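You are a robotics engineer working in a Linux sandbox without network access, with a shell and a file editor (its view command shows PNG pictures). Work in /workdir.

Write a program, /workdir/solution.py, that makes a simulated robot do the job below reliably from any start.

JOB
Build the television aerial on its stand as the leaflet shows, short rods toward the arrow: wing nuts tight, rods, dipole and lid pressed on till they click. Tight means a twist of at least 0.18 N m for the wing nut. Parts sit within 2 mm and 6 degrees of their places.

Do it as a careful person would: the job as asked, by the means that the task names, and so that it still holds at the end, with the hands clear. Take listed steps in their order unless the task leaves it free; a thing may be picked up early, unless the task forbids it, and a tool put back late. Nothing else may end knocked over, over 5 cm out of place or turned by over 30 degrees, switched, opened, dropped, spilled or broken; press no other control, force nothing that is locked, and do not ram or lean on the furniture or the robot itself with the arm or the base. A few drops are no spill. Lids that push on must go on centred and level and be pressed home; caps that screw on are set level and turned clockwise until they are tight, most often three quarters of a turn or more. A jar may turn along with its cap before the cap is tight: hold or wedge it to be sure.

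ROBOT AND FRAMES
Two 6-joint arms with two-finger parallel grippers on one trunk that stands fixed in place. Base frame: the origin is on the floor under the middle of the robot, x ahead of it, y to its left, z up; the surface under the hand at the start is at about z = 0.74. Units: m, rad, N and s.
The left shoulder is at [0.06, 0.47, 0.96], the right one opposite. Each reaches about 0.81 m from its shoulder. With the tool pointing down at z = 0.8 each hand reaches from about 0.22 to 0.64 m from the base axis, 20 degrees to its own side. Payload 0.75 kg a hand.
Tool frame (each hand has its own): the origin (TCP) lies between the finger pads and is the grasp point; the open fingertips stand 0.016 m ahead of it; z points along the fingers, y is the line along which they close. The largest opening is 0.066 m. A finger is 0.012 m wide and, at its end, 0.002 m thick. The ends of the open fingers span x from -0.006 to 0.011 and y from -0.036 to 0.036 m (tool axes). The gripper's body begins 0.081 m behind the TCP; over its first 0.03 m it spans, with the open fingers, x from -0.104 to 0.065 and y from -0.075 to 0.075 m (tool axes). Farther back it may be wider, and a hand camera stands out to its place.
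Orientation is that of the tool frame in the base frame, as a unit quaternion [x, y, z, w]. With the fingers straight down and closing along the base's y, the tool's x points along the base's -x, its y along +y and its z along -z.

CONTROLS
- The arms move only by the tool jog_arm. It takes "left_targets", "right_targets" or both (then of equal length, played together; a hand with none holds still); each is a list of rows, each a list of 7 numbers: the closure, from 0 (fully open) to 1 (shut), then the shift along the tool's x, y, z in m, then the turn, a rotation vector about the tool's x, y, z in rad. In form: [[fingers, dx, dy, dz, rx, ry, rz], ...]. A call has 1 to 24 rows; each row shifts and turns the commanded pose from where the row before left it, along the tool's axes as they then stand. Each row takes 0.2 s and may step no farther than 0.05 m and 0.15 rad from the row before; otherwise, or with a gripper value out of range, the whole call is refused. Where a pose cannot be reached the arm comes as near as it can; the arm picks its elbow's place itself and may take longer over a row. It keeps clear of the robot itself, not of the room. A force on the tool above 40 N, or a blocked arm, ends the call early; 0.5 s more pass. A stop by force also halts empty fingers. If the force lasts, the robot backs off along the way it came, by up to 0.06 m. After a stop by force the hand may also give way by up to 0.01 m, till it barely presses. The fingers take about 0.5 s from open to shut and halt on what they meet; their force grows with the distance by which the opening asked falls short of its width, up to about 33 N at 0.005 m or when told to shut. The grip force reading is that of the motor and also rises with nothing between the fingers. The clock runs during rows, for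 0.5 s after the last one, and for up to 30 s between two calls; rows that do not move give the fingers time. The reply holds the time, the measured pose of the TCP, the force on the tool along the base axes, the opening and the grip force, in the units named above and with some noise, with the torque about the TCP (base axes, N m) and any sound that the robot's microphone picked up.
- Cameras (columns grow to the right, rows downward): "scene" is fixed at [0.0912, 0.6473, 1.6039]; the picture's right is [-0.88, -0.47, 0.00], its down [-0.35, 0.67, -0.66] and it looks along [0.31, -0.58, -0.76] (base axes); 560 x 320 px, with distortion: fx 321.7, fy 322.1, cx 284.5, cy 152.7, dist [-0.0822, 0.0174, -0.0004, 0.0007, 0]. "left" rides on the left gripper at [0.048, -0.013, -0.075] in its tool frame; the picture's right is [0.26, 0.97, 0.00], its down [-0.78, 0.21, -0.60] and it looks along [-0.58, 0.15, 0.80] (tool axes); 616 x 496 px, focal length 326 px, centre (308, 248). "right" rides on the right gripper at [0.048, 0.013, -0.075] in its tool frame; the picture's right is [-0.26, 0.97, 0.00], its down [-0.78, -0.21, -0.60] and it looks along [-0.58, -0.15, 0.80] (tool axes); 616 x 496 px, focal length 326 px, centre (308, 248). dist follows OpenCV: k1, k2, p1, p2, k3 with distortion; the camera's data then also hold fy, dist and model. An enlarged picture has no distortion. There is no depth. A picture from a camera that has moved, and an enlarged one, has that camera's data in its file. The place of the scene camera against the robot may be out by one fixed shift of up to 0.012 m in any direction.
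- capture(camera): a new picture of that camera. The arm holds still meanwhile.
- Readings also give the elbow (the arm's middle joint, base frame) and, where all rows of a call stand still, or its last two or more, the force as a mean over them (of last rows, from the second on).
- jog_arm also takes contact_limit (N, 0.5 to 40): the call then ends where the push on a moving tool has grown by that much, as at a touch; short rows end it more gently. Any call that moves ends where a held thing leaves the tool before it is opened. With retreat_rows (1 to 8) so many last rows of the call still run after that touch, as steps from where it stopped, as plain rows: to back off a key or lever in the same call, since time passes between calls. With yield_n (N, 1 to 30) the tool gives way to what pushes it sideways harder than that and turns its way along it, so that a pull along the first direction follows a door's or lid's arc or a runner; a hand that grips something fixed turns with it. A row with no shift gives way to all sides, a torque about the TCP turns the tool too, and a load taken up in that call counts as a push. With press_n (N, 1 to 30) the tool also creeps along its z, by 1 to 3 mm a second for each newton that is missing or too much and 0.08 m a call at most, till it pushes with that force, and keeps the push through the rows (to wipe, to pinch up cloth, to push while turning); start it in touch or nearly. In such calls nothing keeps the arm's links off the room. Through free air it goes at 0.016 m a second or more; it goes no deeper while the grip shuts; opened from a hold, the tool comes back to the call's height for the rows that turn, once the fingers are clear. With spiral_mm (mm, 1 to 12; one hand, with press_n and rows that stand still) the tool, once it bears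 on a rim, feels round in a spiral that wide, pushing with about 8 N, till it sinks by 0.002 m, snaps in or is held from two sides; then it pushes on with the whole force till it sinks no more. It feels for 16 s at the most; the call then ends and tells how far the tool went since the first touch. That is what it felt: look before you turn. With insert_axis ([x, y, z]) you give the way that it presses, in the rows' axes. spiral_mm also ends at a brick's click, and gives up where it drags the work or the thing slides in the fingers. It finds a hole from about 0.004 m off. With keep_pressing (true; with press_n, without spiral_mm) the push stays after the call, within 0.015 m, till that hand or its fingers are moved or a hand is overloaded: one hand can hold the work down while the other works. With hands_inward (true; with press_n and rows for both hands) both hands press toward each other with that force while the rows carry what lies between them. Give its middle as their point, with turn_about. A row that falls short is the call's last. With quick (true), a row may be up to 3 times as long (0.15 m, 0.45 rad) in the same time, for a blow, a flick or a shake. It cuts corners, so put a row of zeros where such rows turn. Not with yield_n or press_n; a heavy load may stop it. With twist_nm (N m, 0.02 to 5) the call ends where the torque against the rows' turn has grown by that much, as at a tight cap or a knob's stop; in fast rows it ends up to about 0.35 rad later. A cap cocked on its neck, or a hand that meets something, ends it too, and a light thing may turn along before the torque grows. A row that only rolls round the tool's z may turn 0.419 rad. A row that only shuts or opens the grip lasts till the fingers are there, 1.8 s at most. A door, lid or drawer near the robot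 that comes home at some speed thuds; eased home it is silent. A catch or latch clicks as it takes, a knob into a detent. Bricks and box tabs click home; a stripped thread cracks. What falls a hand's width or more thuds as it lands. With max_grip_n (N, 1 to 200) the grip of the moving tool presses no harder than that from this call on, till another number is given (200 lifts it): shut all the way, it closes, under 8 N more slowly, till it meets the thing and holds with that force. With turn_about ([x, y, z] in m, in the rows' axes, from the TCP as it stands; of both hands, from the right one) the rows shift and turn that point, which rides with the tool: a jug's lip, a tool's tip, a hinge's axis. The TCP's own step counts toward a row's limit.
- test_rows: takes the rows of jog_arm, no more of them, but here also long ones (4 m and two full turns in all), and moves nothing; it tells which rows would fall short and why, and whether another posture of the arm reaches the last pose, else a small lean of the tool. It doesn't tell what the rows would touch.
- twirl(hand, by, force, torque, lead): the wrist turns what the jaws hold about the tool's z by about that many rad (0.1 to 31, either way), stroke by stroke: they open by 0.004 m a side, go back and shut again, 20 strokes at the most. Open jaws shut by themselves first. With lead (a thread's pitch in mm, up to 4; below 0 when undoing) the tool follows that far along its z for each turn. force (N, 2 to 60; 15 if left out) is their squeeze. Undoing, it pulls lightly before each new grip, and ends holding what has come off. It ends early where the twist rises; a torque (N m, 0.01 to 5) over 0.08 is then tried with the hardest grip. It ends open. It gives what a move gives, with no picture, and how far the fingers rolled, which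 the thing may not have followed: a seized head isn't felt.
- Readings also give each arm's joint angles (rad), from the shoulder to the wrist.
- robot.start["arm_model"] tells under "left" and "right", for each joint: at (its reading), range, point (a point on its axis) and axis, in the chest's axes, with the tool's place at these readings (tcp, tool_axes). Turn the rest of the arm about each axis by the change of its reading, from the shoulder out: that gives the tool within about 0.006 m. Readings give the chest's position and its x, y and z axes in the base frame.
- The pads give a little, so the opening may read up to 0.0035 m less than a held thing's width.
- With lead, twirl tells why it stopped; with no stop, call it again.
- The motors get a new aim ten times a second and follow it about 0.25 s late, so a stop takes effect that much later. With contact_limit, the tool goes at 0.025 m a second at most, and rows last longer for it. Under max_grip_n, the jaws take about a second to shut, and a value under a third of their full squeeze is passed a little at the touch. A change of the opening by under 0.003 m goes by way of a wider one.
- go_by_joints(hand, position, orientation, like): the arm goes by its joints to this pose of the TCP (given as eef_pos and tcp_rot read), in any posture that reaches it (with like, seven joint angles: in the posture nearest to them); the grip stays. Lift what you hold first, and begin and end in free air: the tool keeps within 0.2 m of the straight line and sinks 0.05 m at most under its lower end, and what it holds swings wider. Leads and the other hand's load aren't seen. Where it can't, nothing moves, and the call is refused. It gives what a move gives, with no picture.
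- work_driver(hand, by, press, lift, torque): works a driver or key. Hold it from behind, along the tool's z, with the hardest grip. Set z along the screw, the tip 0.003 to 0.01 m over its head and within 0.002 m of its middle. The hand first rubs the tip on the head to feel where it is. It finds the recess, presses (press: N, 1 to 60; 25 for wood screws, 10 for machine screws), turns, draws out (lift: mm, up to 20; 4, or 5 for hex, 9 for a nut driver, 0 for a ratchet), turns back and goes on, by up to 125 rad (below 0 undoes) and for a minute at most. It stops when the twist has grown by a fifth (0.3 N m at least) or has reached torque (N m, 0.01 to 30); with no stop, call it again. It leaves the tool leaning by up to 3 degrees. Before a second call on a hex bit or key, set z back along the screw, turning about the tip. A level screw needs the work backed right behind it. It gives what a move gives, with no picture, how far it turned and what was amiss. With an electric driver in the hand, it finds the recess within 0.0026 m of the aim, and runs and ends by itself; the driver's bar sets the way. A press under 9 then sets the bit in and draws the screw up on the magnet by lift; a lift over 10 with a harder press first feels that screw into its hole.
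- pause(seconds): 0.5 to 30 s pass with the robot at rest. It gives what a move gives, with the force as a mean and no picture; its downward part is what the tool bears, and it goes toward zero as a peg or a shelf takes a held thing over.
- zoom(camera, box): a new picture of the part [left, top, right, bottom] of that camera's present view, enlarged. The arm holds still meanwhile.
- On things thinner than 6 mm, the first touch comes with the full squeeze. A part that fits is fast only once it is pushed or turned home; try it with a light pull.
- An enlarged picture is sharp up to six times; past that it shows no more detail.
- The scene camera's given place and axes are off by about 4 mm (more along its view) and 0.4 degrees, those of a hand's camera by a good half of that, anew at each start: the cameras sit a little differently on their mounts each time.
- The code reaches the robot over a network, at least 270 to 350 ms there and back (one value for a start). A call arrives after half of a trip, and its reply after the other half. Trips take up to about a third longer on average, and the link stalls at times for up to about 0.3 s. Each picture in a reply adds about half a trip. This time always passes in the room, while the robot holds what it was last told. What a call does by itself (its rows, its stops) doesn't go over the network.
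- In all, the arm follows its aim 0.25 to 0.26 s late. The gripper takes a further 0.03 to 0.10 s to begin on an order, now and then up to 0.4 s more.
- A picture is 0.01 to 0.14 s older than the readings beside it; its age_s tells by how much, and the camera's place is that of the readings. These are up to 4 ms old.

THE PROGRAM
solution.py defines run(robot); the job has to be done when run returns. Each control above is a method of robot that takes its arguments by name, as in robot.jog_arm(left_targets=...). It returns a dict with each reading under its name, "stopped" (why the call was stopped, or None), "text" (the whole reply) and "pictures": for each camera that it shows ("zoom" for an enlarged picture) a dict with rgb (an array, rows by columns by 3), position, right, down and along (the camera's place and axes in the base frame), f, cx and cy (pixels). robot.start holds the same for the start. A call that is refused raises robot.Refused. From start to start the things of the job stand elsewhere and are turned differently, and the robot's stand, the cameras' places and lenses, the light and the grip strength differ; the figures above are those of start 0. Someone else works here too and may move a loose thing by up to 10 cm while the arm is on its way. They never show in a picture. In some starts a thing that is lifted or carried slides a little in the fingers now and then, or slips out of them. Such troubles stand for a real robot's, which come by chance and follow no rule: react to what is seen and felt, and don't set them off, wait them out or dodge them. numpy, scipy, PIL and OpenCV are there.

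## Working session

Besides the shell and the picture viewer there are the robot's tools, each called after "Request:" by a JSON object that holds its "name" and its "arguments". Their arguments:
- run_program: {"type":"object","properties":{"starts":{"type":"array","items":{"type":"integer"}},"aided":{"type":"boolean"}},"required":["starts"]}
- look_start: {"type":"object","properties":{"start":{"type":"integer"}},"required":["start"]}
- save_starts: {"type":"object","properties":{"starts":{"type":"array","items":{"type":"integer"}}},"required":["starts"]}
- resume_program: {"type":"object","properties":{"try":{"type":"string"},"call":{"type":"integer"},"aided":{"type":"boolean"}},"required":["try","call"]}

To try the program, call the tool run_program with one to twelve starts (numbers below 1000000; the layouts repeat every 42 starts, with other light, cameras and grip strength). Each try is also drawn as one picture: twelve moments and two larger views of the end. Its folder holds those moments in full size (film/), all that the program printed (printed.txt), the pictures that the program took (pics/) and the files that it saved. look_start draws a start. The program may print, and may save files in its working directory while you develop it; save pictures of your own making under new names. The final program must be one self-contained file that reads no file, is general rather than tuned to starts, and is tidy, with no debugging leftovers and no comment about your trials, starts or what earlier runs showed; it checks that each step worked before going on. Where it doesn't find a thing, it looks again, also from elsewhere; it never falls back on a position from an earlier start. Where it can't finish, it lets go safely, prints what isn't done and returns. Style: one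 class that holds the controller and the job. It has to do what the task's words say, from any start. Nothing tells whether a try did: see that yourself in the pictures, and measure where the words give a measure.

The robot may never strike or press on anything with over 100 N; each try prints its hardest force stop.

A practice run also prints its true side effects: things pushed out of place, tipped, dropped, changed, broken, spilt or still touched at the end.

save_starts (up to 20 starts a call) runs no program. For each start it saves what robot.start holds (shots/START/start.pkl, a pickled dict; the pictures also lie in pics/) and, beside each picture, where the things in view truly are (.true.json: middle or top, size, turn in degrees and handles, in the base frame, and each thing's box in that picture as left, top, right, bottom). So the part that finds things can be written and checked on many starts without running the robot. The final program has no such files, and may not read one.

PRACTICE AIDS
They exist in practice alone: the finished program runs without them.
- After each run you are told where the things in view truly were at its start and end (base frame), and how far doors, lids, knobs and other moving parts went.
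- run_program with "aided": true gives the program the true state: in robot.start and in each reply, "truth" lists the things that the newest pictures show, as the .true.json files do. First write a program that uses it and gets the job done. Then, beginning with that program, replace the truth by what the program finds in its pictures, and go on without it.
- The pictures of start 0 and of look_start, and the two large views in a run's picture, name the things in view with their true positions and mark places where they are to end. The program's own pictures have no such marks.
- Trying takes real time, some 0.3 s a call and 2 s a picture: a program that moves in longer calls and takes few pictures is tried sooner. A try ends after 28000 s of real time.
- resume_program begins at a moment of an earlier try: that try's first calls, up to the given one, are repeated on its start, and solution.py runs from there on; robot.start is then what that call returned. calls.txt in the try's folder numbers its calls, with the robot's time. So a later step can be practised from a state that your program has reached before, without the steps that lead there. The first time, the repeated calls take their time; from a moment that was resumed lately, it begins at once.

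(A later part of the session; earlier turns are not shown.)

```bash
cd /workdir; cat src/d_vision.py src/f_core.py
```

```text
# ---------------------------------------------------------------- pictures (poses are in the camera's frame)
def make_view(picture):
    return Rec(rgb=picture['rgb'], f=picture['f'], c=np.array([picture['cx'], picture['cy']]) - 0.5,
               size=np.array(picture['rgb'].shape[1::-1]), slopes={}, maps={})


def project(view, p):
    return view.c + view.f * p[..., :2] / np.maximum(p[..., 2:], 1e-3)


def slopes(view, blur):
    if blur not in view.slopes:
        image = cv2.GaussianBlur((view.rgb.astype(np.float32) / 255) ** 0.7 * 255, (0, 0), blur)
        view.slopes[blur] = [cv2.Sobel(image, cv2.CV_32F, *d, scale=(blur + 0.5) / 8) for d in ((1, 0), (0, 1))]
    return view.slopes[blur]


def hidden(eye, points, shape):
    """Which points the shape hides from the eye, all in the shape's frame."""
    n, d = shape.planes[..., :3], shape.planes[..., 3]
    room = (d - n @ eye)[..., None].astype(np.float32)
    rate = n.astype(np.float32) @ (points - eye).T.astype(np.float32)
    t = room / np.where(np.abs(rate) < 1e-9, 1e-9, rate)
    enter = np.where(rate < -1e-9, t, 0).max(1)
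    leave = np.where(rate >= -1e-9, t, 1).min(1)
    return (enter < np.minimum(leave, 1)).any(0)


def edge_points(E, part, eye):
    """Points at the given parts of the edges E: place, direction, whether it faces the eye, whether it is on the outline."""
    t = E[:, 3:6] - E[:, :3]
    p = E[:, :3] + part[:, None] * t
    t /= np.linalg.norm(t, axis=1)[:, None]
    v = eye - p
    v /= np.linalg.norm(v, axis=1)[:, None]
    f1, f2, mid = (E[:, 6:9] * v).sum(1), (E[:, 9:12] * v).sum(1), E[:, 6:9] + E[:, 9:12]
    smooth = ~E[:, 6:9].any(1)
    rim = smooth | (f1 * f2 < 0)
    side = np.cross(t, v)
    side *= np.where((side * mid).sum(1) < 0, -1, 1)[:, None]
    out = np.where(rim[:, None], side, mid)
    out /= np.linalg.norm(out, axis=1)[:, None] + 1e-12
    return p + E[:, 12:13] * out, t, smooth | (np.maximum(f1, f2) > 0.06), rim


def samples(view, shape, C, blockers=(), count=300):
    """About count points on those edges of a shape that the view can show."""
    eye, E = inv(C)[:3, 3], shape.edges
    a, b = move(C, E[:, :3]), move(C, E[:, 3:6])
    along = a + np.linspace(0, 1, 25)[:, None, None] * (b - a)
    uv = project(view, along)
    inside = (along[..., 2] > 0.02) & (np.abs(uv - view.size / 2) < view.size / 2 + 20).all(2)
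    seen = (np.linalg.norm(np.diff(uv, axis=0), axis=2).clip(0, 200) * (inside[1:] | inside[:-1])).T
    run = np.cumsum((seen * np.maximum(E[:, 13:], 1)).ravel())
    marks = np.arange(0.5, run[-1], max(run[-1] / (2.2 * count), 1.5))
    k = np.searchsorted(run, marks)
    before = np.r_[0, run][k]
    index, part = k // 24, (k % 24 + (marks - before) / (run[k] - before)) / 24
    p, t, keep, rim = edge_points(E[index], part, eye)
    q = move(C, p)
    keep &= (q[:, 2] > 0.02) & (np.abs(project(view, q) - view.size / 2) < view.size / 2 - 3).all(1)
    keep[keep] = ~hidden(eye, p[keep], shape)
    free = keep.sum()
    for other, U in blockers:
        D = inv(U) @ C
        keep[keep] = ~hidden(move(D, eye), move(D, p[keep]), other)
    sharp = rim | (E[index, 6:9] == E[index, 9:12]).all(1)
    weight = np.minimum(E[index, 13], 1) * np.where(sharp, 1.0, np.where(E[index, 12] > 0, 0.25, 0.6))
    return Rec(p=p[keep], t=t[keep], w=weight[keep], share=keep.sum() / max(free, 1))


def image_edges(view, C, s):
    """Pixel places and normals of sampled edges, and how a nudge of the shape moves them along the normals."""
    q, t = move(C, s.p), s.t @ C[:3, :3].T
    d = t[:, :2] - q[:, :2] * (t[:, 2:] / q[:, 2:])
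    n = np.c_[-d[:, 1], d[:, 0]] / (np.linalg.norm(d, axis=1)[:, None] + 1e-12)
    g = (np.c_[n, -(n * q[:, :2]).sum(1) / q[:, 2]] * (view.f / q[:, 2:])) @ C[:3, :3]
    return project(view, q), n, np.c_[g, np.cross(s.p, g)]


def crossings(view, uv, n, reach, blur):
    """The strongest picture edges across each point: distance along the normal, and strength from 0 to 1."""
    step = max(0.7 * blur, 0.6)
    k = np.arange(-np.ceil(reach / step) - 1, np.ceil(reach / step) + 2) * step
    x, y = [(uv[:, i:i + 1] + n[:, i:i + 1] * k).astype(np.float32) for i in (0, 1)]
    gx, gy = [cv2.remap(g, x, y, cv2.INTER_LINEAR, borderValue=0) for g in slopes(view, blur)]
    nx, ny = n[:, 0, None, None], n[:, 1, None, None]
    across, along = np.linalg.norm(gx * nx + gy * ny, axis=2), np.linalg.norm(gy * nx - gx * ny, axis=2)
    left, mid, right = across[:, :-2], across[:, 1:-1], across[:, 2:]
    clean = np.maximum(mid - 1.5 * along[:, 1:-1] - 1.5, 0) * ((mid >= left) & (mid > right))
    place = k[1:-1] + step * 0.5 * (left - right) / np.minimum(left - 2 * mid + right, -1e-6)
    top = np.argsort(-clean, axis=1)[:, :4]
    clean = np.take_along_axis(clean, top, 1)
    return np.take_along_axis(place, top, 1).clip(-2 * reach, 2 * reach), clean / (clean + 7.0)


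def fit(view, shape, C, prior, cover, reach, blockers=()):
    """Refines the pose C on the picture's edges, given a prior pose and its covariance."""
    info = np.linalg.inv(cover)
    for width in [w for w in (reach, reach / 2) if w > 3.5] + [3.0]:
        s = samples(view, shape, C, blockers)
        if len(s.p) < 12:
            return None
        uv, n, J = image_edges(view, C, s)
        D, strength = crossings(view, uv, n, width + 1, 0.8 if width < 6 else 1.5 if width < 16 else 3.0)
        W = s.w * min(1.0, 60 / s.w.sum())
        floor = np.hypot(0.5, 1.2e-4 * np.linalg.norm(J[:, :3], axis=1))
        x, away = np.zeros(6), offset(prior, C)
        for sigma in np.geomspace(width / 2, width / 5, 7):
            sigma = np.maximum(sigma, floor)
            like = strength * np.exp(-0.5 * ((D - (J @ x)[:, None]) / sigma[:, None]) ** 2)
            share = like / (like.sum(1, keepdims=True) + 0.15) * (W / sigma ** 2)[:, None]
            H = J.T @ (share.sum(1)[:, None] * J)
            x = np.linalg.solve(H + info, J.T @ (share * D).sum(1) - info @ away)
        C = nudge(C, x)
    away = offset(prior, C)
    return Rec(C=C, H=H, away=away, score=float(like.max(1) @ W / W.sum()), odd=float(away @ info @ away), share=s.share)


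def direction_maps(view, shrink):
    """Edge strength in eight directions on a coarser grid."""
    if shrink not in view.maps:
        gx, gy = slopes(view, 0.8 if shrink < 3 else 1.5)
        xx, xy, yy = (gx * gx).sum(2), (gx * gy).sum(2), (gy * gy).sum(2)
        size = np.maximum(np.sqrt(np.hypot(xx - yy, 2 * xy)) - 2.0, 0)
        size /= size + 8.0
        angle, maps = 0.5 * np.arctan2(2 * xy, xx - yy), []
        for k in range(8):
            m = np.maximum(np.cos(2 * (angle - np.float32(k * np.pi / 8))), 0)
            m = cv2.dilate(size * m * m * m, np.ones((shrink, shrink), np.uint8))
            m = cv2.resize(m, None, fx=1 / shrink, fy=1 / shrink, interpolation=cv2.INTER_AREA)
            maps.append(m - 0.6 * cv2.blur(m, (9, 9)))
        view.maps[shrink] = np.array(maps)
    return view.maps[shrink]


def slide(view, shape, C, cells, shrink, blockers=()):
    """How well the shape's edges match at each shift in the picture, on a grid of shrink pixels."""
    s = samples(view, shape, C, blockers, 110)
    total = np.zeros((2 * cells + 1,) * 2, np.float32)
    if len(s.p) < 6:
        return total
    maps = direction_maps(view, shrink)
    uv, n, _ = image_edges(view, C, s)
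    places = np.rint((uv + 0.5) / shrink - 0.5).astype(int)
    turns = np.rint(np.arctan2(n[:, 1], n[:, 0]) * 8 / np.pi).astype(int) % 8
    for (x, y), k, w in zip(places.tolist(), turns.tolist(), s.w.tolist()):
        patch = maps[k, max(y - cells, 0):y + cells + 1, max(x - cells, 0):x + cells + 1]
        top, left = max(cells - y, 0), max(cells - x, 0)
        total[top:top + patch.shape[0], left:left + patch.shape[1]] += w * patch
    return total / s.w.sum()


def peaks(score, count):
    y, x = np.nonzero((score >= cv2.dilate(score, np.ones((3, 3), np.uint8))) & (score > 0))
    return [(float(score[y[i], x[i]]), np.array([x[i], y[i]])) for i in np.argsort(-score[y, x])[:count]]


def search(view, shape, prior, cover, blockers=(), tries=4):
    """The best fit of a shape anywhere within the covariance of its prior pose, or None."""
    s = samples(view, shape, prior, blockers, 110)
    if len(s.p) < 10:
        return None
    J = image_edges(view, prior, s)[2]
    doubt = np.sqrt(np.percentile(((J @ cover) * J).sum(1), 90))
    starts = [prior]
    if doubt > 2.5:
        middle = s.p.mean(0)
        x, y, z = move(prior, middle)
        G = view.f / z * np.array([[1, 0, -x / z], [0, 1, -y / z]]) @ prior[:3, :3] @ adjoint(shift(*middle))[:3]
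        shifts = G @ cover @ G.T + np.eye(2)
        gain = cover @ G.T @ np.linalg.inv(shifts)
        root = np.linalg.cholesky(cover - gain @ G @ cover + 1e-14 * np.eye(6))
        _, sizes, ways = np.linalg.svd(J @ root / np.sqrt(len(J)), full_matrices=False)
        shrink = 2 if doubt < 6 and sizes[1] < 1.5 else 3 if sizes[1] < 2.5 else 5
        cells = int(np.clip(3.2 * np.sqrt(np.linalg.eigvalsh(shifts)[1]) / shrink, 2, 50))
        grid = np.stack(np.meshgrid(*[np.arange(-cells, cells + 1.0) * shrink] * 2), -1)
        likely = np.exp(-0.02 * ((grid @ np.linalg.inv(shifts)) * grid).sum(2))
        steps, found = min(int(3.5 * sizes[0] / shrink), 9), []
        for amount in np.linspace(-2.5, 2.5, 2 * steps + 1) if steps else [0.0]:
            bend = amount * root @ ways[0]
            score = slide(view, shape, nudge(prior, bend), cells, shrink, blockers) * likely * np.exp(-0.02 * amount ** 2)
            found += [(value, bend + gain @ grid[v, u]) for value, (u, v) in peaks(score.astype(np.float32), 3)]
        starts += [nudge(prior, x) for _, x in sorted(found, key=lambda item: -item[0])[:tries]]
    fits = [fit(view, shape, C, prior, cover, float(np.clip(2.5 * doubt, 4, 9)), blockers) for C in starts]
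    return max(filter(None, fits), key=lambda f: f.score - 0.003 * f.odd, default=None)


# ---------------------------------------------------------------- the controller and the job
JOINT_ERRORS = np.array([[0.010, 0.012, 0.015, 0.020, 0.025, 0.025], [0, 0.0015, 0.003, 0.02, 0.02, 0], [0.004] * 6, [0.004] * 6])
WOBBLE = spread(0.6, 0.6, 0.6, 0.18, 0.18, 0.12)
FIT_NOISE = spread(0.12, 0.12, 0.12, 0.1, 0.1, 0.1)
SAG = np.array([0, 0.025, 0.004, 0, 0.002, 0])
PLAY = np.array([0.0024, 0.019, 0.006, 0.0015, 0.003, 0.0024])
STIFFNESS = np.array([300.0, 530, 300, 100, 130, 30])


class AerialBuilder:
    def __init__(self, robot):
        self.robot, self.reply = robot, robot.start
        self.q = {hand: read_joints(robot.start, hand) for hand in HANDS}
        self.aim = {hand: self.q[hand].copy() for hand in HANDS}
        self.play = {hand: np.zeros(6) for hand in HANDS}
        self.closure = dict.fromkeys(HANDS, 0.0)
        self.lens = {hand: inv(read_pose(robot.start, hand)) @ camera_pose(robot.start['pictures'][hand]) for hand in HANDS}
        self.nodes, self.P = {}, np.zeros((0, 0))
        self.mat, self.mounted, self.transfers = shift(0.48, 0, MAT), [], 0
        for hand in HANDS:
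            self.add(hand + ' base', None, frame(None, SHOULDER[hand]), spread(3, 3, 3, 0.35, 0.35, 0.2))
            self.add(hand + ' arm', hand + ' base', None, JOINT_ERRORS.ravel() + 1e-9, hand=hand, errors=np.zeros((4, 6)))
            self.add(hand + ' wrist', hand + ' arm', np.eye(4), spread(2.5, 2.5, 2.5, 0.6, 0.6, 1))
            self.add(hand, hand + ' wrist', np.eye(4), WOBBLE)
            self.add(hand + ' camera', hand, self.lens[hand], spread(1.7, 1.7, 3.2, 0.25, 0.25, 0.25))
            self.find_fingers(hand, make_view(robot.start['pictures'][hand]))

    # ---- the filter: a tree of frames with one covariance
    def add(self, name, parent, T, deviations, **more):
        """Enters a frame, or starts it anew, at T in its parent."""
        size, count = len(self.P), len(deviations)
        at = self.nodes[name].at if name in self.nodes else slice(size, size + count)
        if at.stop > size:
            self.P = np.pad(self.P, (0, count))
        self.P[at], self.P[:, at] = 0, 0
        self.P[at, at] = np.diag(np.square(deviations))
        kept = vars(self.nodes[name]) if name in self.nodes else {'kind': None}
        self.nodes[name] = Rec(**{**kept, 'parent': parent, 'T': T, 'at': at, **more})

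    def joint_errors(self, hand, q):
        terms = np.array([np.ones(6), gravity_load(hand, q), np.sin(q), np.cos(q)])
        return (terms * self.nodes[hand + ' arm'].errors).sum(0), terms

    def chain(self, name):
        """A frame's pose in the base frame, and how each entry of the state nudges it."""
        if name is None:
            return np.eye(4), np.zeros((6, len(self.P)))
        node = self.nodes[name]
        T, J = self.chain(node.parent)
        step, own = node.T, np.eye(6)
        if step is None:
            errors, terms = self.joint_errors(node.hand, self.q[node.hand])
            q = self.q[node.hand] + errors
            step = shift(*-SHOULDER[node.hand]) @ forward(node.hand, q)
            own = np.tile(jacobian(node.hand, q), 4) * terms.ravel()
        J = adjoint(step) @ J
        J[:, node.at] += own
        return T @ step, J

    def pose(self, name):
        node = self.nodes[name]
        if node.T is None:
            return self.chain(name)[0]
        return node.T if node.parent is None else self.pose(node.parent) @ node.T

    def relative(self, name, base):
        (T, J), (B, K) = self.chain(name), self.chain(base)
        D = inv(B) @ T
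        return D, J - adjoint(D) @ K

    def doubt(self, name, base=None):
        J = self.relative(name, base)[1]
        return np.sqrt(np.diag(J @ self.P @ J.T))

    def update(self, J, H, pull):
        """Takes in a measurement of the nudge J, given by its information H and information vector."""
        gain = self.P @ J.T @ np.linalg.inv(np.eye(len(H)) + H @ J @ self.P @ J.T)
        change = gain @ pull
        self.P -= gain @ H @ J @ self.P
        self.P = (self.P + self.P.T) / 2
        for node in self.nodes.values():
            if node.T is None:
                node.errors = node.errors + change[node.at].reshape(4, 6)
            else:
                node.T = nudge(node.T, change[node.at])

    def absorb(self, J, cover, found):
        damp = np.linalg.inv(np.eye(6) + found.H @ np.diag(FIT_NOISE ** 2))
        self.update(J, damp @ found.H, damp @ (found.H + np.linalg.inv(cover)) @ found.away)

    def tie(self, name, base, T, deviations):
        """Takes in that a frame lies at T in another, within deviations along T's axes."""
        D, J = self.relative(name, base)
        H = np.diag(1 / np.square(deviations))
        self.update(J, H, H @ offset(D, T))

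    def loosen(self, name, deviations):
        at = self.nodes[name].at
        self.P[at, at] += np.diag(np.square(deviations))

    def attach(self, name, parent):
        node = self.nodes[name]
        node.T, J = self.relative(name, parent)
        node.parent = parent
        self.P[node.at] = J @ self.P
        self.P[:, node.at] = self.P @ J.T

    def note_joints(self, hand, q):
        """Follows the arm to q; what the model of its errors leaves over fades along the way."""
        node, kept = self.nodes[hand], np.exp(-norm(q - self.q[hand]) / 0.8 - 0.01)
        self.q[hand], node.T = q, nudge(np.eye(4), kept * offset(np.eye(4), node.T))
        self.P[node.at] *= kept
        self.P[:, node.at] *= kept
        self.loosen(hand, WOBBLE * np.sqrt(1 - kept ** 2))

    def joints_for(self, hand, T, margin=0.0):
        """The joint readings at which the tool truly is at T, or None."""
        tool = self.nodes[hand + ' wrist'].T @ self.nodes[hand].T
        q = inverse(hand, shift(*SHOULDER[hand]) @ inv(self.nodes[hand + ' base'].T) @ T @ inv(tool), margin)
        return None if q is None else q - self.joint_errors(hand, q - self.nodes[hand + ' arm'].errors[0])[0]

    # ---- looking
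    def width(self, hand):
        return float(self.reply[hand + '_gripper_width'])

    def find_fingers(self, hand, view):
        """Measures the camera's place on the hand by the edges of the fingers."""
        both = assemble([p for s in (-1, 1) for p in finger_shape(s, 500 * self.width(hand))])
        C, J = self.relative(hand, hand + ' camera')
        cover = J @ self.P @ J.T
        found = search(view, both, C, cover)
        if found and found.score > 0.2:
            self.absorb(J, cover, found)

    def picture(self, hand, point=None, half=None):
        """A new view of the hand's camera; with a point (base frame), enlarged to half that far around it."""
        if point is None:
            picture = self.robot.capture(camera=hand)['pictures'][hand]
        else:
            whole = make_view(self.robot.start['pictures'][hand])
            p = move(inv(self.pose(hand + ' camera')), point)
            reach = np.clip(whole.f * half / p[2] / whole.size[1], 1 / 11, 0.5) * whole.size
            middle = np.clip(project(whole, p), reach, whole.size - reach)
            picture = self.robot.zoom(camera=hand, box=[int(v) for v in (*(middle - reach), *(middle + reach))])['pictures']['zoom']
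        self.note_joints(hand, joints_at(hand, self.q[hand], camera_pose(picture) @ inv(self.lens[hand])))
        return self.view_of(hand, picture)

    def view_of(self, hand, picture):
        view, eye = make_view(picture), inv(self.nodes[hand + ' camera'].T)
        view.hand, view.camera = hand, hand + ' camera'
        view.fingers = [(FINGERS[s], eye @ shift(y=s * self.width(hand) / 2)) for s in (-1, 1)]
        return view

    def blockers(self, view, name):
        """What may stand between the camera and a part."""
        eye, out = inv(self.pose(view.camera)), list(view.fingers)
        for other, node in self.nodes.items():
            if node.kind and other != name:
                out.append((SHAPES[node.kind], eye @ self.pose(other)))
        if name is None:
            return out
        own = project(view, move(eye @ self.pose(name), SHAPES[self.nodes[name].kind].corners))
        low, high = np.maximum(own.min(0) - 30, 0), np.minimum(own.max(0) + 30, view.size)
        spans = [project(view, move(C, shape.corners)) for shape, C in out]
        return [b for b, uv in zip(out, spans) if (uv.max(0) > low).all() and (uv.min(0) < high).all()]

    def locate(self, view, name, least=0.25):
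        """Fits a part in a view and takes the fit in if it is good. Returns the fit or None."""
        C, J = self.relative(name, view.camera)
        cover = J @ self.P @ J.T + np.diag(FIT_NOISE ** 2)
        found = search(view, SHAPES[self.nodes[name].kind], C, cover, self.blockers(view, name))
        good = found is not None and found.score >= least and found.odd < 45
        if good:
            self.absorb(J, cover, found)
        self.trace_fit(view, name, found, good)  # dev
        return found if good else None

    # ---- moving
    def call(self, control, **arguments):
        self.reply = getattr(self.robot, control)(**arguments)
        for hand in HANDS:
            q = read_joints(self.reply, hand)
            if norm(q - self.q[hand]) > 0.003:
                self.note_joints(hand, q)
            if self.reply['stopped'] and 'now the measured one' in self.reply['stopped'] and hand + '_targets' in arguments:
                self.aim[hand] = q
        return self.reply

    def command(self, hand, aim):
        """Notes a new aim of the motors, and how far it takes up the play that friction leaves each joint."""
        self.play[hand] = np.clip(self.play[hand] + aim - self.aim[hand], -PLAY, PLAY)
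        self.aim[hand] = np.array(aim)

    def swing(self, hand, q):
        """Goes by the joints to q, through free air."""
        self.command(hand, q - SAG + np.clip(q - self.q[hand], -PLAY, PLAY))
        T = forward(hand, self.aim[hand])
        self.call('go_by_joints', hand=hand, position=T[:3, 3].tolist(), like=np.insert(self.aim[hand], 2, 0).tolist(),
                  orientation=Rotation.from_matrix(T[:3, :3]).as_quat().tolist())

    def rows(self, hand, aims, closure=None):
        """Rows for jog_arm that take the commanded joints through the given ones."""
        if closure is not None:
            self.closure[hand] = float(np.clip(closure, 0, 1))
        rows, T = [], forward(hand, self.aim[hand])
        for q in aims:
            step = offset(T, forward(hand, q)).round(4)
            rows.append([self.closure[hand], *step.tolist()])
            T = nudge(T, step)
            self.command(hand, joints_at(hand, np.array(q), T))
        return {hand + '_targets': rows}

    def aims_along(self, hand, path):
        """What to command so that the joints follow a path in spite of their friction."""
        aims, aim, play, last = [], self.aim[hand], self.play[hand], self.q[hand]
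        for q in path:
            take_up = (np.sign(q - last) * PLAY - play) * np.minimum(np.abs(q - last) / 0.0015, 1)
            if abs(take_up[1]) > 0.012:
                aims.append(aim + 0.8 * take_up)
            aim, play, last = aim + take_up + q - last, play + take_up, q
            aims.append(aim)
        return aims

    def line(self, hand, goal, pace):
        """Joint readings along the straight line from the tool's true pose to the goal.

        The shoulder has the most friction: where it would hardly turn, the other joints stand in for it."""
        start = self.pose(hand)
        way = offset(start, goal)
        count = int(np.ceil(max(norm(way[:3]) / pace, norm(way[3:]) / 0.08, 1e-6)))
        path = [self.joints_for(hand, nudge(start, way * (k + 1) / count)) for k in range(count)]
        if any(q is None for q in path):
            raise RuntimeError('out of reach')
        turns = np.array(path)[:, 1] - self.q[hand][1]
        if np.abs(turns).max() < 0.014:
            J = np.diag([1, 1, 1, 0.01, 0.01, 0.01]) @ adjoint(shift(*PAD)) @ jacobian(hand, path[-1])
            instead = np.insert(np.linalg.lstsq(np.delete(J, 1, 1), J[:, 1], rcond=None)[0], 1, -1)
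            path = [q + instead * amount for q, amount in zip(path, turns)]
        return path

    def follow(self, hand, path, closure=None, **options):
        """Takes the joints along a path; False if the move was stopped."""
        aims = self.aims_along(hand, path)
        for k in range(0, len(aims), 24):
            if self.call('jog_arm', **self.rows(hand, aims[k:k + 24], closure), **options)['stopped']:
                return False
        return True

    def glide(self, hand, goal, pace=0.012, closure=None, **options):
        """Moves the tool straight to its goal, pace metres a row."""
        return self.follow(hand, self.line(hand, goal, pace), closure, **options)

    def set_fingers(self, hand, width, **options):
        self.call('jog_arm', **self.rows(hand, [self.aim[hand]], 1 - width / OPENING), **options)
```

```bash
cd /workdir; cat src/e_plan.py src/g_plan.py src/h_move.py
```

```text
# ---------------------------------------------------------------- room for the hand
BODY = assemble(box(-16, 26, -77, 77, -96, -70) + box(24, 68, -26, 26, -92, -66) + box(-35, 32, -30, 30, -215, -60)
                + box(-114, -33, -24, 24, -143, -98))
ROBOT = np.array([(x, y, 0.835) for x in (0.08, 0.13, 0.175) for y in np.arange(-0.7, 0.7, 0.01)]
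                 + [(0.06 + 0.07 * np.cos(a), y + 0.07 * np.sin(a), z) for y in (-0.47, 0.47)
                    for a in np.arange(-2, 2.1, 0.25) for z in np.arange(0.85, 1.0, 0.015)])
EASEL = np.array([(0.2 + 0.35 * z, y, z) for y in np.arange(-0.25, 0.25, 0.012) for z in np.arange(0, 0.24, 0.015)])
PARKED = np.array([-0.1, -0.15, 1.55, 0, 1.65, 0])


def surface_points(shape):
    """Points along the edges and across the faces of a shape's solids."""
    points = []
    for solid in shape.solids:
        on = np.abs(solid.corners @ solid.planes[:, :3].T - solid.planes[:, 3]) < 1e-6
        for (a, faces_a), (b, faces_b) in itertools.combinations(zip(solid.corners, on), 2):
            if (faces_a & faces_b).any():
                points.append(np.linspace(a, b, int(norm(a - b) / 0.004) + 2))
    points = np.vstack(points)
    return points[np.unique(np.round(points / 0.002), axis=0, return_index=True)[1]]


CLOUDS = {kind: surface_points(shape) for kind, shape in SHAPES.items()}


def distance(shape, points, far=0.03):
    """About how far the nearest of the points is from a shape, in its frame; far at the most."""
    low, high = shape.corners.min(0) - far, shape.corners.max(0) + far
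    points = points[((points > low) & (points < high)).all(1)]
    return float((shape.planes[..., :3] @ points.T - shape.planes[..., 3:]).max(1).min(initial=far))


def lowest(shape, T):
    return float((shape.corners @ T[2, :3]).min() + T[2, 3])


def fingertips_low(T, width):
    return min(lowest(FINGERS[s], T @ shift(y=s * width / 2)) for s in (-1, 1))


def hand_room(T, width, points):
    """The room that the hand has to spare among the points; the body needs more of it than the fingers."""
    p = move(inv(T), points)
    body = min(distance(BODY, p), lowest(BODY, T) - MAT)
    p[:, 1] = np.abs(p[:, 1]) - width / 2
    return min(distance(FINGERS[1], p) - 0.001, (body - 0.005) / 2)


def arm_room(hand, q, points):
    wrist, elbow = links(hand, q)[0][[4, 2], :3, 3]
    p = points[points[:, 2] > min(wrist[2], elbow[2]) - 0.07] - elbow
    along = wrist - elbow
    aside = p - np.outer(np.clip(p @ along / (along @ along), 0, 1), along)
    return float(np.linalg.norm(aside, axis=1).min(initial=1)) - 0.04


def lean(T):
    """How far the fingers are from pointing down."""
    return np.pi - tilt(T)


def strain(q, T):
    """How poor a posture is for fine work: a stretched arm, a leaning hand, joints near their ends."""
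    if q is None or q[2] < 0.56 or lean(T) > 53 * DEG:
        return np.inf
    ends = np.maximum(0.3 - np.minimum(q - LOWEST, HIGHEST - q), 0)
    return (max(1.1 - q[2], 0) / 0.3) ** 2 + (lean(T) / (35 * DEG)) ** 2 + 10 * float(ends @ ends) + 0.1 * q[3] ** 2


# ---------------------------------------------------------------- how the parts can be held, and where they go
def grips(point, width, yaw=0, fits=True, cost=0.0, pitches=range(-48, 49, 8), rolls=(0,), depth=5.0):
    """Ways to pinch a point of a part (mm and degrees), the fingertips at most depth below it. With those that fit, it can be mounted."""
    found = []
    for flip, pitch, roll in itertools.product((0, 180), pitches, rolls):
        R = tool_axes((yaw + flip) * DEG, pitch * DEG, roll * DEG)
        G = frame(R, np.array(point) * MM - R @ PAD)
        too_deep = (point[2] - depth) * MM - fingertips_low(G, width * MM) if fits else 0
        found.append(Rec(G=lifted(G, max(too_deep, 0)), width=width * MM, fits=fits, cost=cost))
    return found


ALL_ROUND = range(-180, 180, 15)
ROD_GRIPS = grips((0, 0, 18.5), 14, 90, depth=7) + [grip for y in (-24, 24) for grip in (
    grips((0, y, 16), 9.7, 90, cost=2.0, pitches=range(-32, 33, 16), rolls=(-15, 0, 15), depth=8)
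    + grips((0, y, 16), 9.7, 90, False, 0.5, pitches=(-24, 0, 24), rolls=[r for r in ALL_ROUND if abs(r) > 15]))]
GRIPS = {
    'boom': grips((8, 0, 8.5), 15, depth=6),
    'clamp': grips((0, 0, 7.5), 22) + grips((-29, 0, 7.5), 22, fits=False, cost=0.7) + grips((29, 0, 7.5), 22, fits=False, cost=0.7),
    'nut': grips((0, 0, 5), 14.5, depth=3.8) + grips((0, 0, 12), 32, 90, False, 0.5, ALL_ROUND),
    'bracket': grips((-4.5, 0, 21), 14.8) + grips((19.5, 0, 53), 14.8, cost=0.7),
    'dipole': grips((0, 0, 20), 44.6, 90, depth=3.5) + grips((0, 0, 20), 54, cost=0.5, depth=3.7),
    'balun': grips((0, 0, 15), 16, 90, depth=6) + grips((0, 0, 15), 21.2, depth=6),
    'lid': grips((0, 0, 14), 44, 90, depth=7) + grips((0, 0, 14), 54, cost=0.5, depth=7),
    **dict.fromkeys(ROD_LENGTHS, ROD_GRIPS)}
MIDDLES = {'stand': (0, 0, 10), 'boom': (13, 0, 7.5), 'clamp': (0, 0, 7.5), 'nut': (0, 0, 7), 'bracket': (8, 0, 34), 'dipole': (0, 0, 18), 'balun': (0, 0, 7),
           'lid': (0, 0, 15), **dict.fromkeys(ROD_LENGTHS, (0, 0, 15))}
SMALL = ('clamp', 'nut', 'balun', 'lid')


def resting(kind, R):
    """The pose into which a part falls when it is let go on a level surface (z = 0), turned by R."""
    corners = SHAPES[kind].corners - np.array(MIDDLES[kind]) * MM
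    tips = spokes(UP, 16)[:16]
    for size in (0.05, 0.01, 0.002):
        ways = np.array([np.eye(3)] + [turn(size * axis) for axis in tips])
        while k := np.argmax((ways[:, 2] @ R @ corners.T).min(1) - 1e-7 * (np.arange(17) > 0)):
            R = ways[k] @ R
    return grounded(kind, R)


def grounded(kind, R):
    return lifted(frame(R), -lowest(SHAPES[kind], frame(R)))


def righting(kind, G):
    """The most upright pose in which a part held so can be set down (on z = 0), and the pose into which it then falls."""
    excess = lean(G) - 46 * DEG
    if excess < 2.5 * DEG:
        return grounded(kind, np.eye(3)), grounded(kind, np.eye(3))
    R = turn(excess * unit(np.cross(G[:3, 2], -UP) + [1e-6, 0, 0]))
    return grounded(kind, R), resting(kind, R)


def step(kind, on, x, z, first, turns=2):
    """A part's seat (mm) on another, how far above it they first meet, and in how many ways it can be turned there."""
    seats = [frame(rz(2 * np.pi * k / turns), (x * MM, 0, z * MM)) for k in range(turns)]
    return Rec(kind=kind, on=on, seats=seats, first=first * MM)


LEAFLET = [
    step('boom', 'stand', -10.1, 85.8, 26.2, 1), step('clamp', 'boom', 0, 6, 11.2),
    step('nut', 'boom', -25, 23.6, 2.6, 18), step('nut', 'boom', 25, 23.6, 2.6, 18),
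    step('bracket', 'boom', -220.5, 5.5, 13, 1), step('nut', 'boom', -265, 25.4, 2.6, 18),
    step('dipole', 'boom', -125, 0.2, 14.8), step('balun', 'dipole', 0, 22, 8), step('lid', 'dipole', 0, 22, 6),
    *[step('reflector', 'bracket', x, top - 9.1, 9.1) for x, top in STEPS],
    *[step(kind, 'boom', x, 5.9, 9.1) for kind, places in (('red', (-68, 70)), ('yellow', (125, 180)), ('green', (235, 290))) for x in places]]




def effort(hand, T):
    return strain(inverse(hand, T, 0.04), T)


def posture_cost(hand, T, width, points, rise=0.008):
    """How hard it is to work with the tool at T, to come to it along the fingers and to rise from it."""
    cost = effort(hand, T)
    if cost == np.inf or inverse(hand, lifted(T, rise), 0.02) is None or inverse(hand, backed(T, 0.05), 0.02) is None:
        return np.inf
    near = points[np.abs(points - backed(T, 0.06)[:3, 3]).max(1) < 0.17]
    room = np.inf
    for U in (T, backed(T, 0.02), backed(T, 0.045), lifted(T, rise)):
        room = min(room, hand_room(U, width, near))
        if room < 0:
            return np.inf
    if arm_room(hand, inverse(hand, T), points) < 0.005:
        return np.inf
    return cost + 2 * max(1 - room / 0.003, 0)


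def pick_option(hand, grip, kind, T, points, skews=((0, 0),)):
    """The best way to take a part that lies at T with this grip, the jaws twisted and tipped by one of the skews (degrees)."""
    plain, best = T @ grip.G, None
    if lean(plain) > 53 * DEG or norm(plain[:2, 3] - SHOULDER[hand][:2]) > 0.76:
        return None
    floor, own, pad = max(lowest(SHAPES[kind], T), TABLE), move(T, CLOUDS[kind]), move(plain, PAD)
    for twist, tip in skews:
        cost = grip.cost + abs(twist) / 12 + abs(tip) / 8
        tool = turned(turned(plain, tip * DEG * np.cross(plain[:3, 1], UP), pad), twist * DEG * UP, pad) if twist or tip else plain
        if cost + effort(hand, tool) >= (best.cost if best else np.inf):
            continue
        p = move(inv(tool), own)
        between = np.abs(p[(np.abs(p[:, 0] - PAD[0]) < 0.007) & (np.abs(p[:, 2] - 0.008) < 0.008), 1])
        width = max(grip.width, 2 * between.max(initial=0)) if twist or tip else grip.width
        for gap, more in ((0.007, 0), (0.011, 0.2), (0.004, 0.8)):
            opening = min(width + 2 * gap, OPENING)
            higher = max(floor + 0.0012 - fingertips_low(tool, opening), 0)
            if higher < (0.005 if tip else 0.003):
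                total = cost + more + posture_cost(hand, lifted(tool, higher), opening, np.vstack([points, own]))
                if total < (best.cost if best else np.inf):
                    best = Rec(cost=total, hand=hand, grip=grip, G=inv(T) @ lifted(tool, higher), opening=opening, skew=(twist, tip), stage=None)
                    break
    return best


def transfer_picks(kind, T, points, skewed=False):
    """All the ways to take a part that lies at T; the skewed ones meet a small part at a slant."""
    skews = list(itertools.product((0, 12, -12, 24, -24, 36, -36, 48, -48), (0, 8, -8, 16, -16, 24, -24)))[1:] if skewed else [(0, 0)]
    if kind in SMALL or not skewed:
        for grip in sorted(GRIPS[kind], key=lambda grip: lean(T @ grip.G)):
            yield from filter(None, (pick_option(hand, grip, kind, T, points, skews) for hand in HANDS))


def easiest_pick(kind, T, points):
    """The cost of the easiest way to take a part, or of the first that is easy enough."""
    least = np.inf
    for option in itertools.chain(transfer_picks(kind, T, points), transfer_picks(kind, T, points, True)):
        least = min(least, option.cost)
        if least < 2:
            break
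    return least


def seat_option(hand, G, width, step, fixture, points):
    """The cost and the seat that suit a part held so best."""
    ranked = sorted((effort(hand, fixture @ seat @ G), k) for k, seat in enumerate(step.seats))
    costs = [(posture_cost(hand, fixture @ step.seats[k] @ G, width + 0.007, points, step.first + 0.008), k)
             for cost, k in ranked[:4] if cost < np.inf]
    cost, k = min(costs, default=(np.inf, 0))
    return cost, step.seats[k]


def direct_way(kind, T, points, seatings):
    """The best pick of a part at T after which it can be mounted at once."""
    best = None
    for seating in seatings:
        if best and seating.cost + seating.grip.cost >= best.cost:
            break
        option = pick_option(seating.hand, seating.grip, kind, T, points, [(0, 0), (10, 0), (-10, 0)][:3 if kind in SMALL else 1])
        if option and (best is None or option.cost + seating.cost < best.cost):
            best = option
            best.cost += seating.cost
    return best

    # ---- planning
    def layout(self):
        """Each part's kind and pose."""
        return {name: (node.kind, self.pose(name)) for name, node in self.nodes.items() if node.kind}

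    def obstacles(self, layout, without=None):
        return np.vstack([ROBOT] + [move(T, CLOUDS[kind]) for name, (kind, T) in layout.items() if name != without])

    def foresee(self, index, name):
        """The obstacles as they will be when a step's turn has come for a part, and the pose of what it goes on."""
        layout, used = self.layout(), {name, *self.mounted}
        del layout[name]
        for k in range(len(self.mounted), index):
            step = LEAFLET[k]
            other = step.kind if step.kind in SINGLE else k
            if other != name:
                layout[other] = (step.kind, layout[step.on][1] @ step.seats[0])
        return self.obstacles(layout), layout[LEAFLET[index].on][1]

    def seatings(self, step, fixture, points):
        """The hands and grips with which a step can be done, the best first."""
        options = [Rec(hand=hand, grip=grip, cost=1.5 * seat_option(hand, grip.G, grip.width, step, fixture, points)[0])
                   for hand in HANDS for grip in GRIPS[step.kind] if grip.fits]
        return sorted([o for o in options if o.cost < np.inf], key=lambda o: o.cost + o.grip.cost)

    def free_spots(self, points):
        """Places on the mat, each with its distance to the nearest thing that stands there or hangs over it."""
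        spots = move(self.mat, np.array([(x, y, 0) for x in np.arange(-0.15, 0.16, 0.025) for y in np.arange(-0.4, 0.41, 0.025)]))
        clear = cKDTree(points[:, :2]).query(spots[:, :2])[0]
        return spots[clear > 0.022], clear[clear > 0.022]

    def on_mat(self, kind, T):
        """Whether a part at T has its foot on the mat and keeps off the leaflet behind it."""
        corners = move(inv(self.mat) @ T, SHAPES[kind].corners)
        foot = corners[corners[:, 2] < corners[:, 2].min() + 0.002]
        return (np.abs(foot[:, :2]) < MAT_SIZE / 2 - 0.015).all() and np.abs(corners[:, 0]).max() < MAT_SIZE[0] / 2 + 0.01

    def staging(self, kind, hand, G, width, now, then, seatings):
        """Where to set a held part down so that it is easy to take up again, if possible straight for its step.

        now and then are the obstacles at the two times."""
        held, lands = righting(kind, G)
        spots, clear = self.free_spots(np.vstack([now, then]))
        stretch = {h: (np.maximum(np.linalg.norm(spots[:, :2] - SHOULDER[h][:2], axis=1) - 0.5, 0) / 0.06) ** 2 for h in HANDS}
        anyhow = [Rec(hand=hand, grip=grip, cost=5.0) for grip in GRIPS[kind] if abs(lean(lands @ grip.G)) < 25 * DEG][:12]
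        for takers in ([seatings[:12]] if seatings and tilt(lands) < 0.1 else []) + [anyhow]:
            rank = stretch[hand] + np.min([stretch[s.hand] for s in takers[:6]], 0) + np.maximum(0.06 - clear, 0) / 0.02
            found = []
            for k in np.argsort(rank)[:70]:
                near = [p[np.abs(p - spots[k]).max(1) < 0.32] for p in (now, then)]
                stages = [frame(rz(a), spots[k]) for a in heading(self.mat) + np.arange(12) * 30 * DEG]
                stages = [S for S in stages if self.on_mat(kind, S @ lands)]
                rough = [effort(hand, S @ held @ G) + min(s.cost + effort(s.hand, S @ lands @ s.grip.G) for s in takers) for S in stages]
                for cost, S in sorted(zip(rough, stages), key=lambda item: item[0])[:5]:
                    room = min(distance(SHAPES[kind], move(inv(S @ lands), p)) for p in near) if cost < np.inf else 0
                    cost = posture_cost(hand, S @ held @ G, width + 0.008, near[0]) if room > 0.012 else np.inf
                    way = direct_way(kind, S @ lands, near[1], takers) if cost < np.inf else None
                    if way:
                        found.append(Rec(cost=cost + way.cost + (0.03 - room) / 0.01 + 0.3 * rank[k], T=S @ held, lands=S @ lands))
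                        break
                if len(found) == 4:
                    break
            if found:
                return min(found, key=lambda o: o.cost)
        return None

    def staged_way(self, kind, T, now, then, seatings):
        """The best pick of a part at T for setting it down at a better place."""
        picks, found = list(transfer_picks(kind, T, now)), []
        picks = picks or list(transfer_picks(kind, T, now, skewed=True))
        for option in picks:
            held, lands = righting(kind, option.G)
            option.cost += 8 * tilt(lands) + 3 * tilt(inv(lands) @ held) + lean(held @ option.G)
        for option in sorted(picks, key=lambda o: o.cost)[:6]:
            stage = self.staging(kind, option.hand, option.G, option.grip.width, now, then, seatings)
            if stage:
                found.append(Rec(**{**vars(option), 'cost': option.cost + stage.cost + 3, 'stage': stage}))
            if len(found) == 2:
                break
        return min(found, key=lambda o: o.cost, default=None)

    def best_way(self, step):
        """The part to take next for a step, and how: straight to its seat, or to a better place first."""
        layout = self.layout()
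        names = [name for name, (kind, _) in layout.items() if kind == step.kind and name not in self.mounted]
        points = {name: self.obstacles(layout, name) for name in names}
        seatings = self.seatings(step, layout[step.on][1], points[names[0]] if len(names) == 1 else self.obstacles(layout))
        ways = {name: direct_way(step.kind, layout[name][1], points[name], seatings) for name in names}
        for name in sorted(names, key=lambda n: tilt(layout[n][1])):
            if min(way.cost if way else np.inf for way in ways.values()) > seatings[0].cost + 7 + 3 * self.transfers:
                staged = self.staged_way(step.kind, layout[name][1], points[name], points[name], seatings)
                ways[name] = min(filter(None, (ways[name], staged)), key=lambda way: way.cost, default=None)
        return min(((name, way) for name, way in ways.items() if way), key=lambda item: item[1].cost, default=(None, None))

    def clearing(self, name, taken):
        """How to move a part aside now, if it will be hard to reach once the part that is to be taken has been mounted."""
        step, layout = LEAFLET[len(self.mounted)], self.layout()
        kind, T = layout[name]
        after = {**layout, taken: (step.kind, layout[step.on][1] @ step.seats[0])}
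        if distance(SHAPES[step.kind], move(inv(after[taken][1]) @ T, CLOUDS[kind]), 0.2) >= 0.2:
            return None
        later = easiest_pick(kind, T, self.obstacles(after, name))
        now = self.obstacles(layout, name)
        if later < 3 or easiest_pick(kind, T, now) > min(later - 1, 20):
            return None
        index = max(k for k, s in enumerate(LEAFLET) if s.kind == kind)
        then, fixture = self.foresee(index, name)
        return self.staged_way(kind, T, now, then, self.seatings(LEAFLET[index], fixture, then))

    # ---- travelling
    def tool_at(self, hand, q):
        """Where the tool truly is when the joints read q."""
        arm = shift(*-SHOULDER[hand]) @ forward(hand, q + self.joint_errors(hand, q)[0])
        return self.nodes[hand + ' base'].T @ arm @ self.nodes[hand + ' wrist'].T @ self.nodes[hand].T

    def load(self, hand):
        return next((name for name, node in self.nodes.items() if node.kind and node.parent == hand), None)

    def surroundings(self, hand):
        """Points on all that a travelling hand has to keep clear of."""
        other = links(OTHER[hand], self.q[OTHER[hand]])[0][[2, 4, 5], :3, 3]
        arm = (np.linspace(other[:-1], other[1:], 12).reshape(-1, 1, 3) + 0.07 * np.vstack([np.eye(3), -np.eye(3)])).reshape(-1, 3)
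        return np.vstack([self.obstacles(self.layout(), self.load(hand)), move(self.mat, EASEL), arm])

    def clearance(self, hand, q, points):
        """The room around the hand, its load and the forearm at the joint readings q; 0.03 at the most."""
        T, load, width = self.tool_at(hand, q), self.load(hand), max(self.width(hand), OPENING * (1 - self.closure[hand]))
        bodies = [(BODY, T)] + [(FINGERS[s], T @ shift(y=s * width / 2)) for s in (-1, 1)]
        if load:
            bodies.append((SHAPES[self.nodes[load].kind], T @ self.nodes[load].T))
        rooms = [arm_room(hand, q, points), 0.03]
        for shape, U in bodies:
            corners = move(U, shape.corners)
            near = points[((points > corners.min(0) - 0.03) & (points < corners.max(0) + 0.03)).all(1)]
            rooms += [distance(shape, move(inv(U), near)), corners[:, 2].min() - TABLE]
        return min(rooms)

    def above(self, hand, T, height):
        """Joint readings for the pose T raised to a height, and drawn in toward the shoulder as far as need be."""
        inward = unit(np.append(SHOULDER[hand][:2] - T[:2, 3], 0))
        for k in range(9):
            q = self.joints_for(hand, shift(*(0.02 * k * inward + max(height - T[2, 3], 0) * UP)) @ T, 0.02)
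            if q is not None and q[2] > 0.6:
                return q
        return None

    def routes(self, hand, end):
        """Ways through the joints' space to the readings end, the shortest first."""
        S, E = self.pose(hand), self.tool_at(hand, end)
        yield [end]
        for height in (0.85, 0.9, 0.95, 1.0, 1.06):
            for out, back in ((0, 0), (0.05, 0), (0, 0.05), (0.05, 0.05)):
                first, last = backed(S, out), backed(E, back)
                stops = [self.joints_for(hand, first), self.above(hand, first, height), self.above(hand, last, height), self.joints_for(hand, last)]
                yield [q for q in stops if q is not None] + [end]
            near = [self.above(hand, frame(T[:3, :3], SHOULDER[hand] + (T[:3, 3] - SHOULDER[hand]) * [0.8, 0.8, 1]), height) for T in (S, E)]
            yield [q for q in (self.above(hand, S, height), *near, self.above(hand, E, height)) if q is not None] + [end]

    def travel(self, hand, end, width=None):
        """Takes the hand through free air to the joint readings end, by a route with room to spare."""
        if end is None:
            raise RuntimeError('the place is out of reach')
        if width is not None:
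            self.closure[hand] = 1 - width / OPENING
        points, load, best = self.surroundings(hand), self.load(hand), None
        span = np.abs(SHAPES[self.nodes[load].kind].corners).max() if load else 0
        ends = [self.clearance(hand, q, points) for q in (self.q[hand], end)]
        for stops in self.routes(hand, end):
            path, gone, last = [], [0.0], self.q[hand]
            for stop in stops:
                turns = np.abs(stop - last)
                sweep = turns @ [0.5, 0.55, 0.4, 0.1, 0.2, 0.03] + span * (turns[0] + turns[3:].sum())
                count = int(np.ceil(max(sweep / 0.045, turns[3:].sum() / 0.22 + turns[:3].sum() / 0.15) - 0.05))
                path += [last + (stop - last) * (k + 1) / count for k in range(count)]
                gone += [gone[-1] + sweep * (k + 1) / count for k in range(count)]
                last = stop if count else last
            spare = 0.0
            for q, s in zip(path, gone[1:]):
                need = min(0.025, ends[0] - 0.002 + 0.12 * s, ends[1] - 0.002 + 0.12 * (gone[-1] - s))
                spare = min(spare, self.clearance(hand, q, points) - need)
                if best and spare <= best.spare:
                    break
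            else:
                best = Rec(spare=spare, path=path or [end])
            if best.spare == 0:
                break
        log('travel', hand, len(best.path), 'spare', round(best.spare * 1e3), (np.array(ends) * 1e3).round())  # dev
        if best.spare < -0.018:
            raise RuntimeError('no free way for the hand')
        if not self.follow(hand, best.path, quick=True):
            raise RuntimeError('the hand was stopped on its way')

    def park(self, hand):
        q = PARKED
        if norm(self.q[hand] - q) > 0.2:
            self.travel(hand, q)

    def lookout(self, hand, point, reach, avoid=()):
        """Joint readings and their cost for a view of a point from about that far above, unlike the views to avoid."""
        options, points = [], self.surroundings(hand)
        for slant, bearing, spin in itertools.product((0, 0.25, 0.5, 0.75), np.arange(8) * np.pi / 4, np.arange(12) * np.pi / 6):
            R = rz(bearing) @ ry(slant) @ rz(spin) @ DOWN
            if slant or not bearing:
                q = inverse(hand, frame(R @ rx(-0.2), point - reach * R[:, 2]) @ inv(self.lens[hand]), 0.1)
                if q is not None and q[2] > 0.7:
                    alike = sum(max(0, 1 - norm(R[:, 2] - d) / 0.5) for d in avoid)
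                    options.append((4 * slant ** 2 + 0.15 * norm(q - self.q[hand]) + 0.15 * abs(q[3]) + 3 * alike, q, R[:, 2]))
        for cost, q, direction in sorted(options, key=lambda o: o[0])[:30]:
            if self.clearance(hand, q, points) > 0.025:
                return Rec(cost=cost, hand=hand, q=q, direction=direction)
        return None
```

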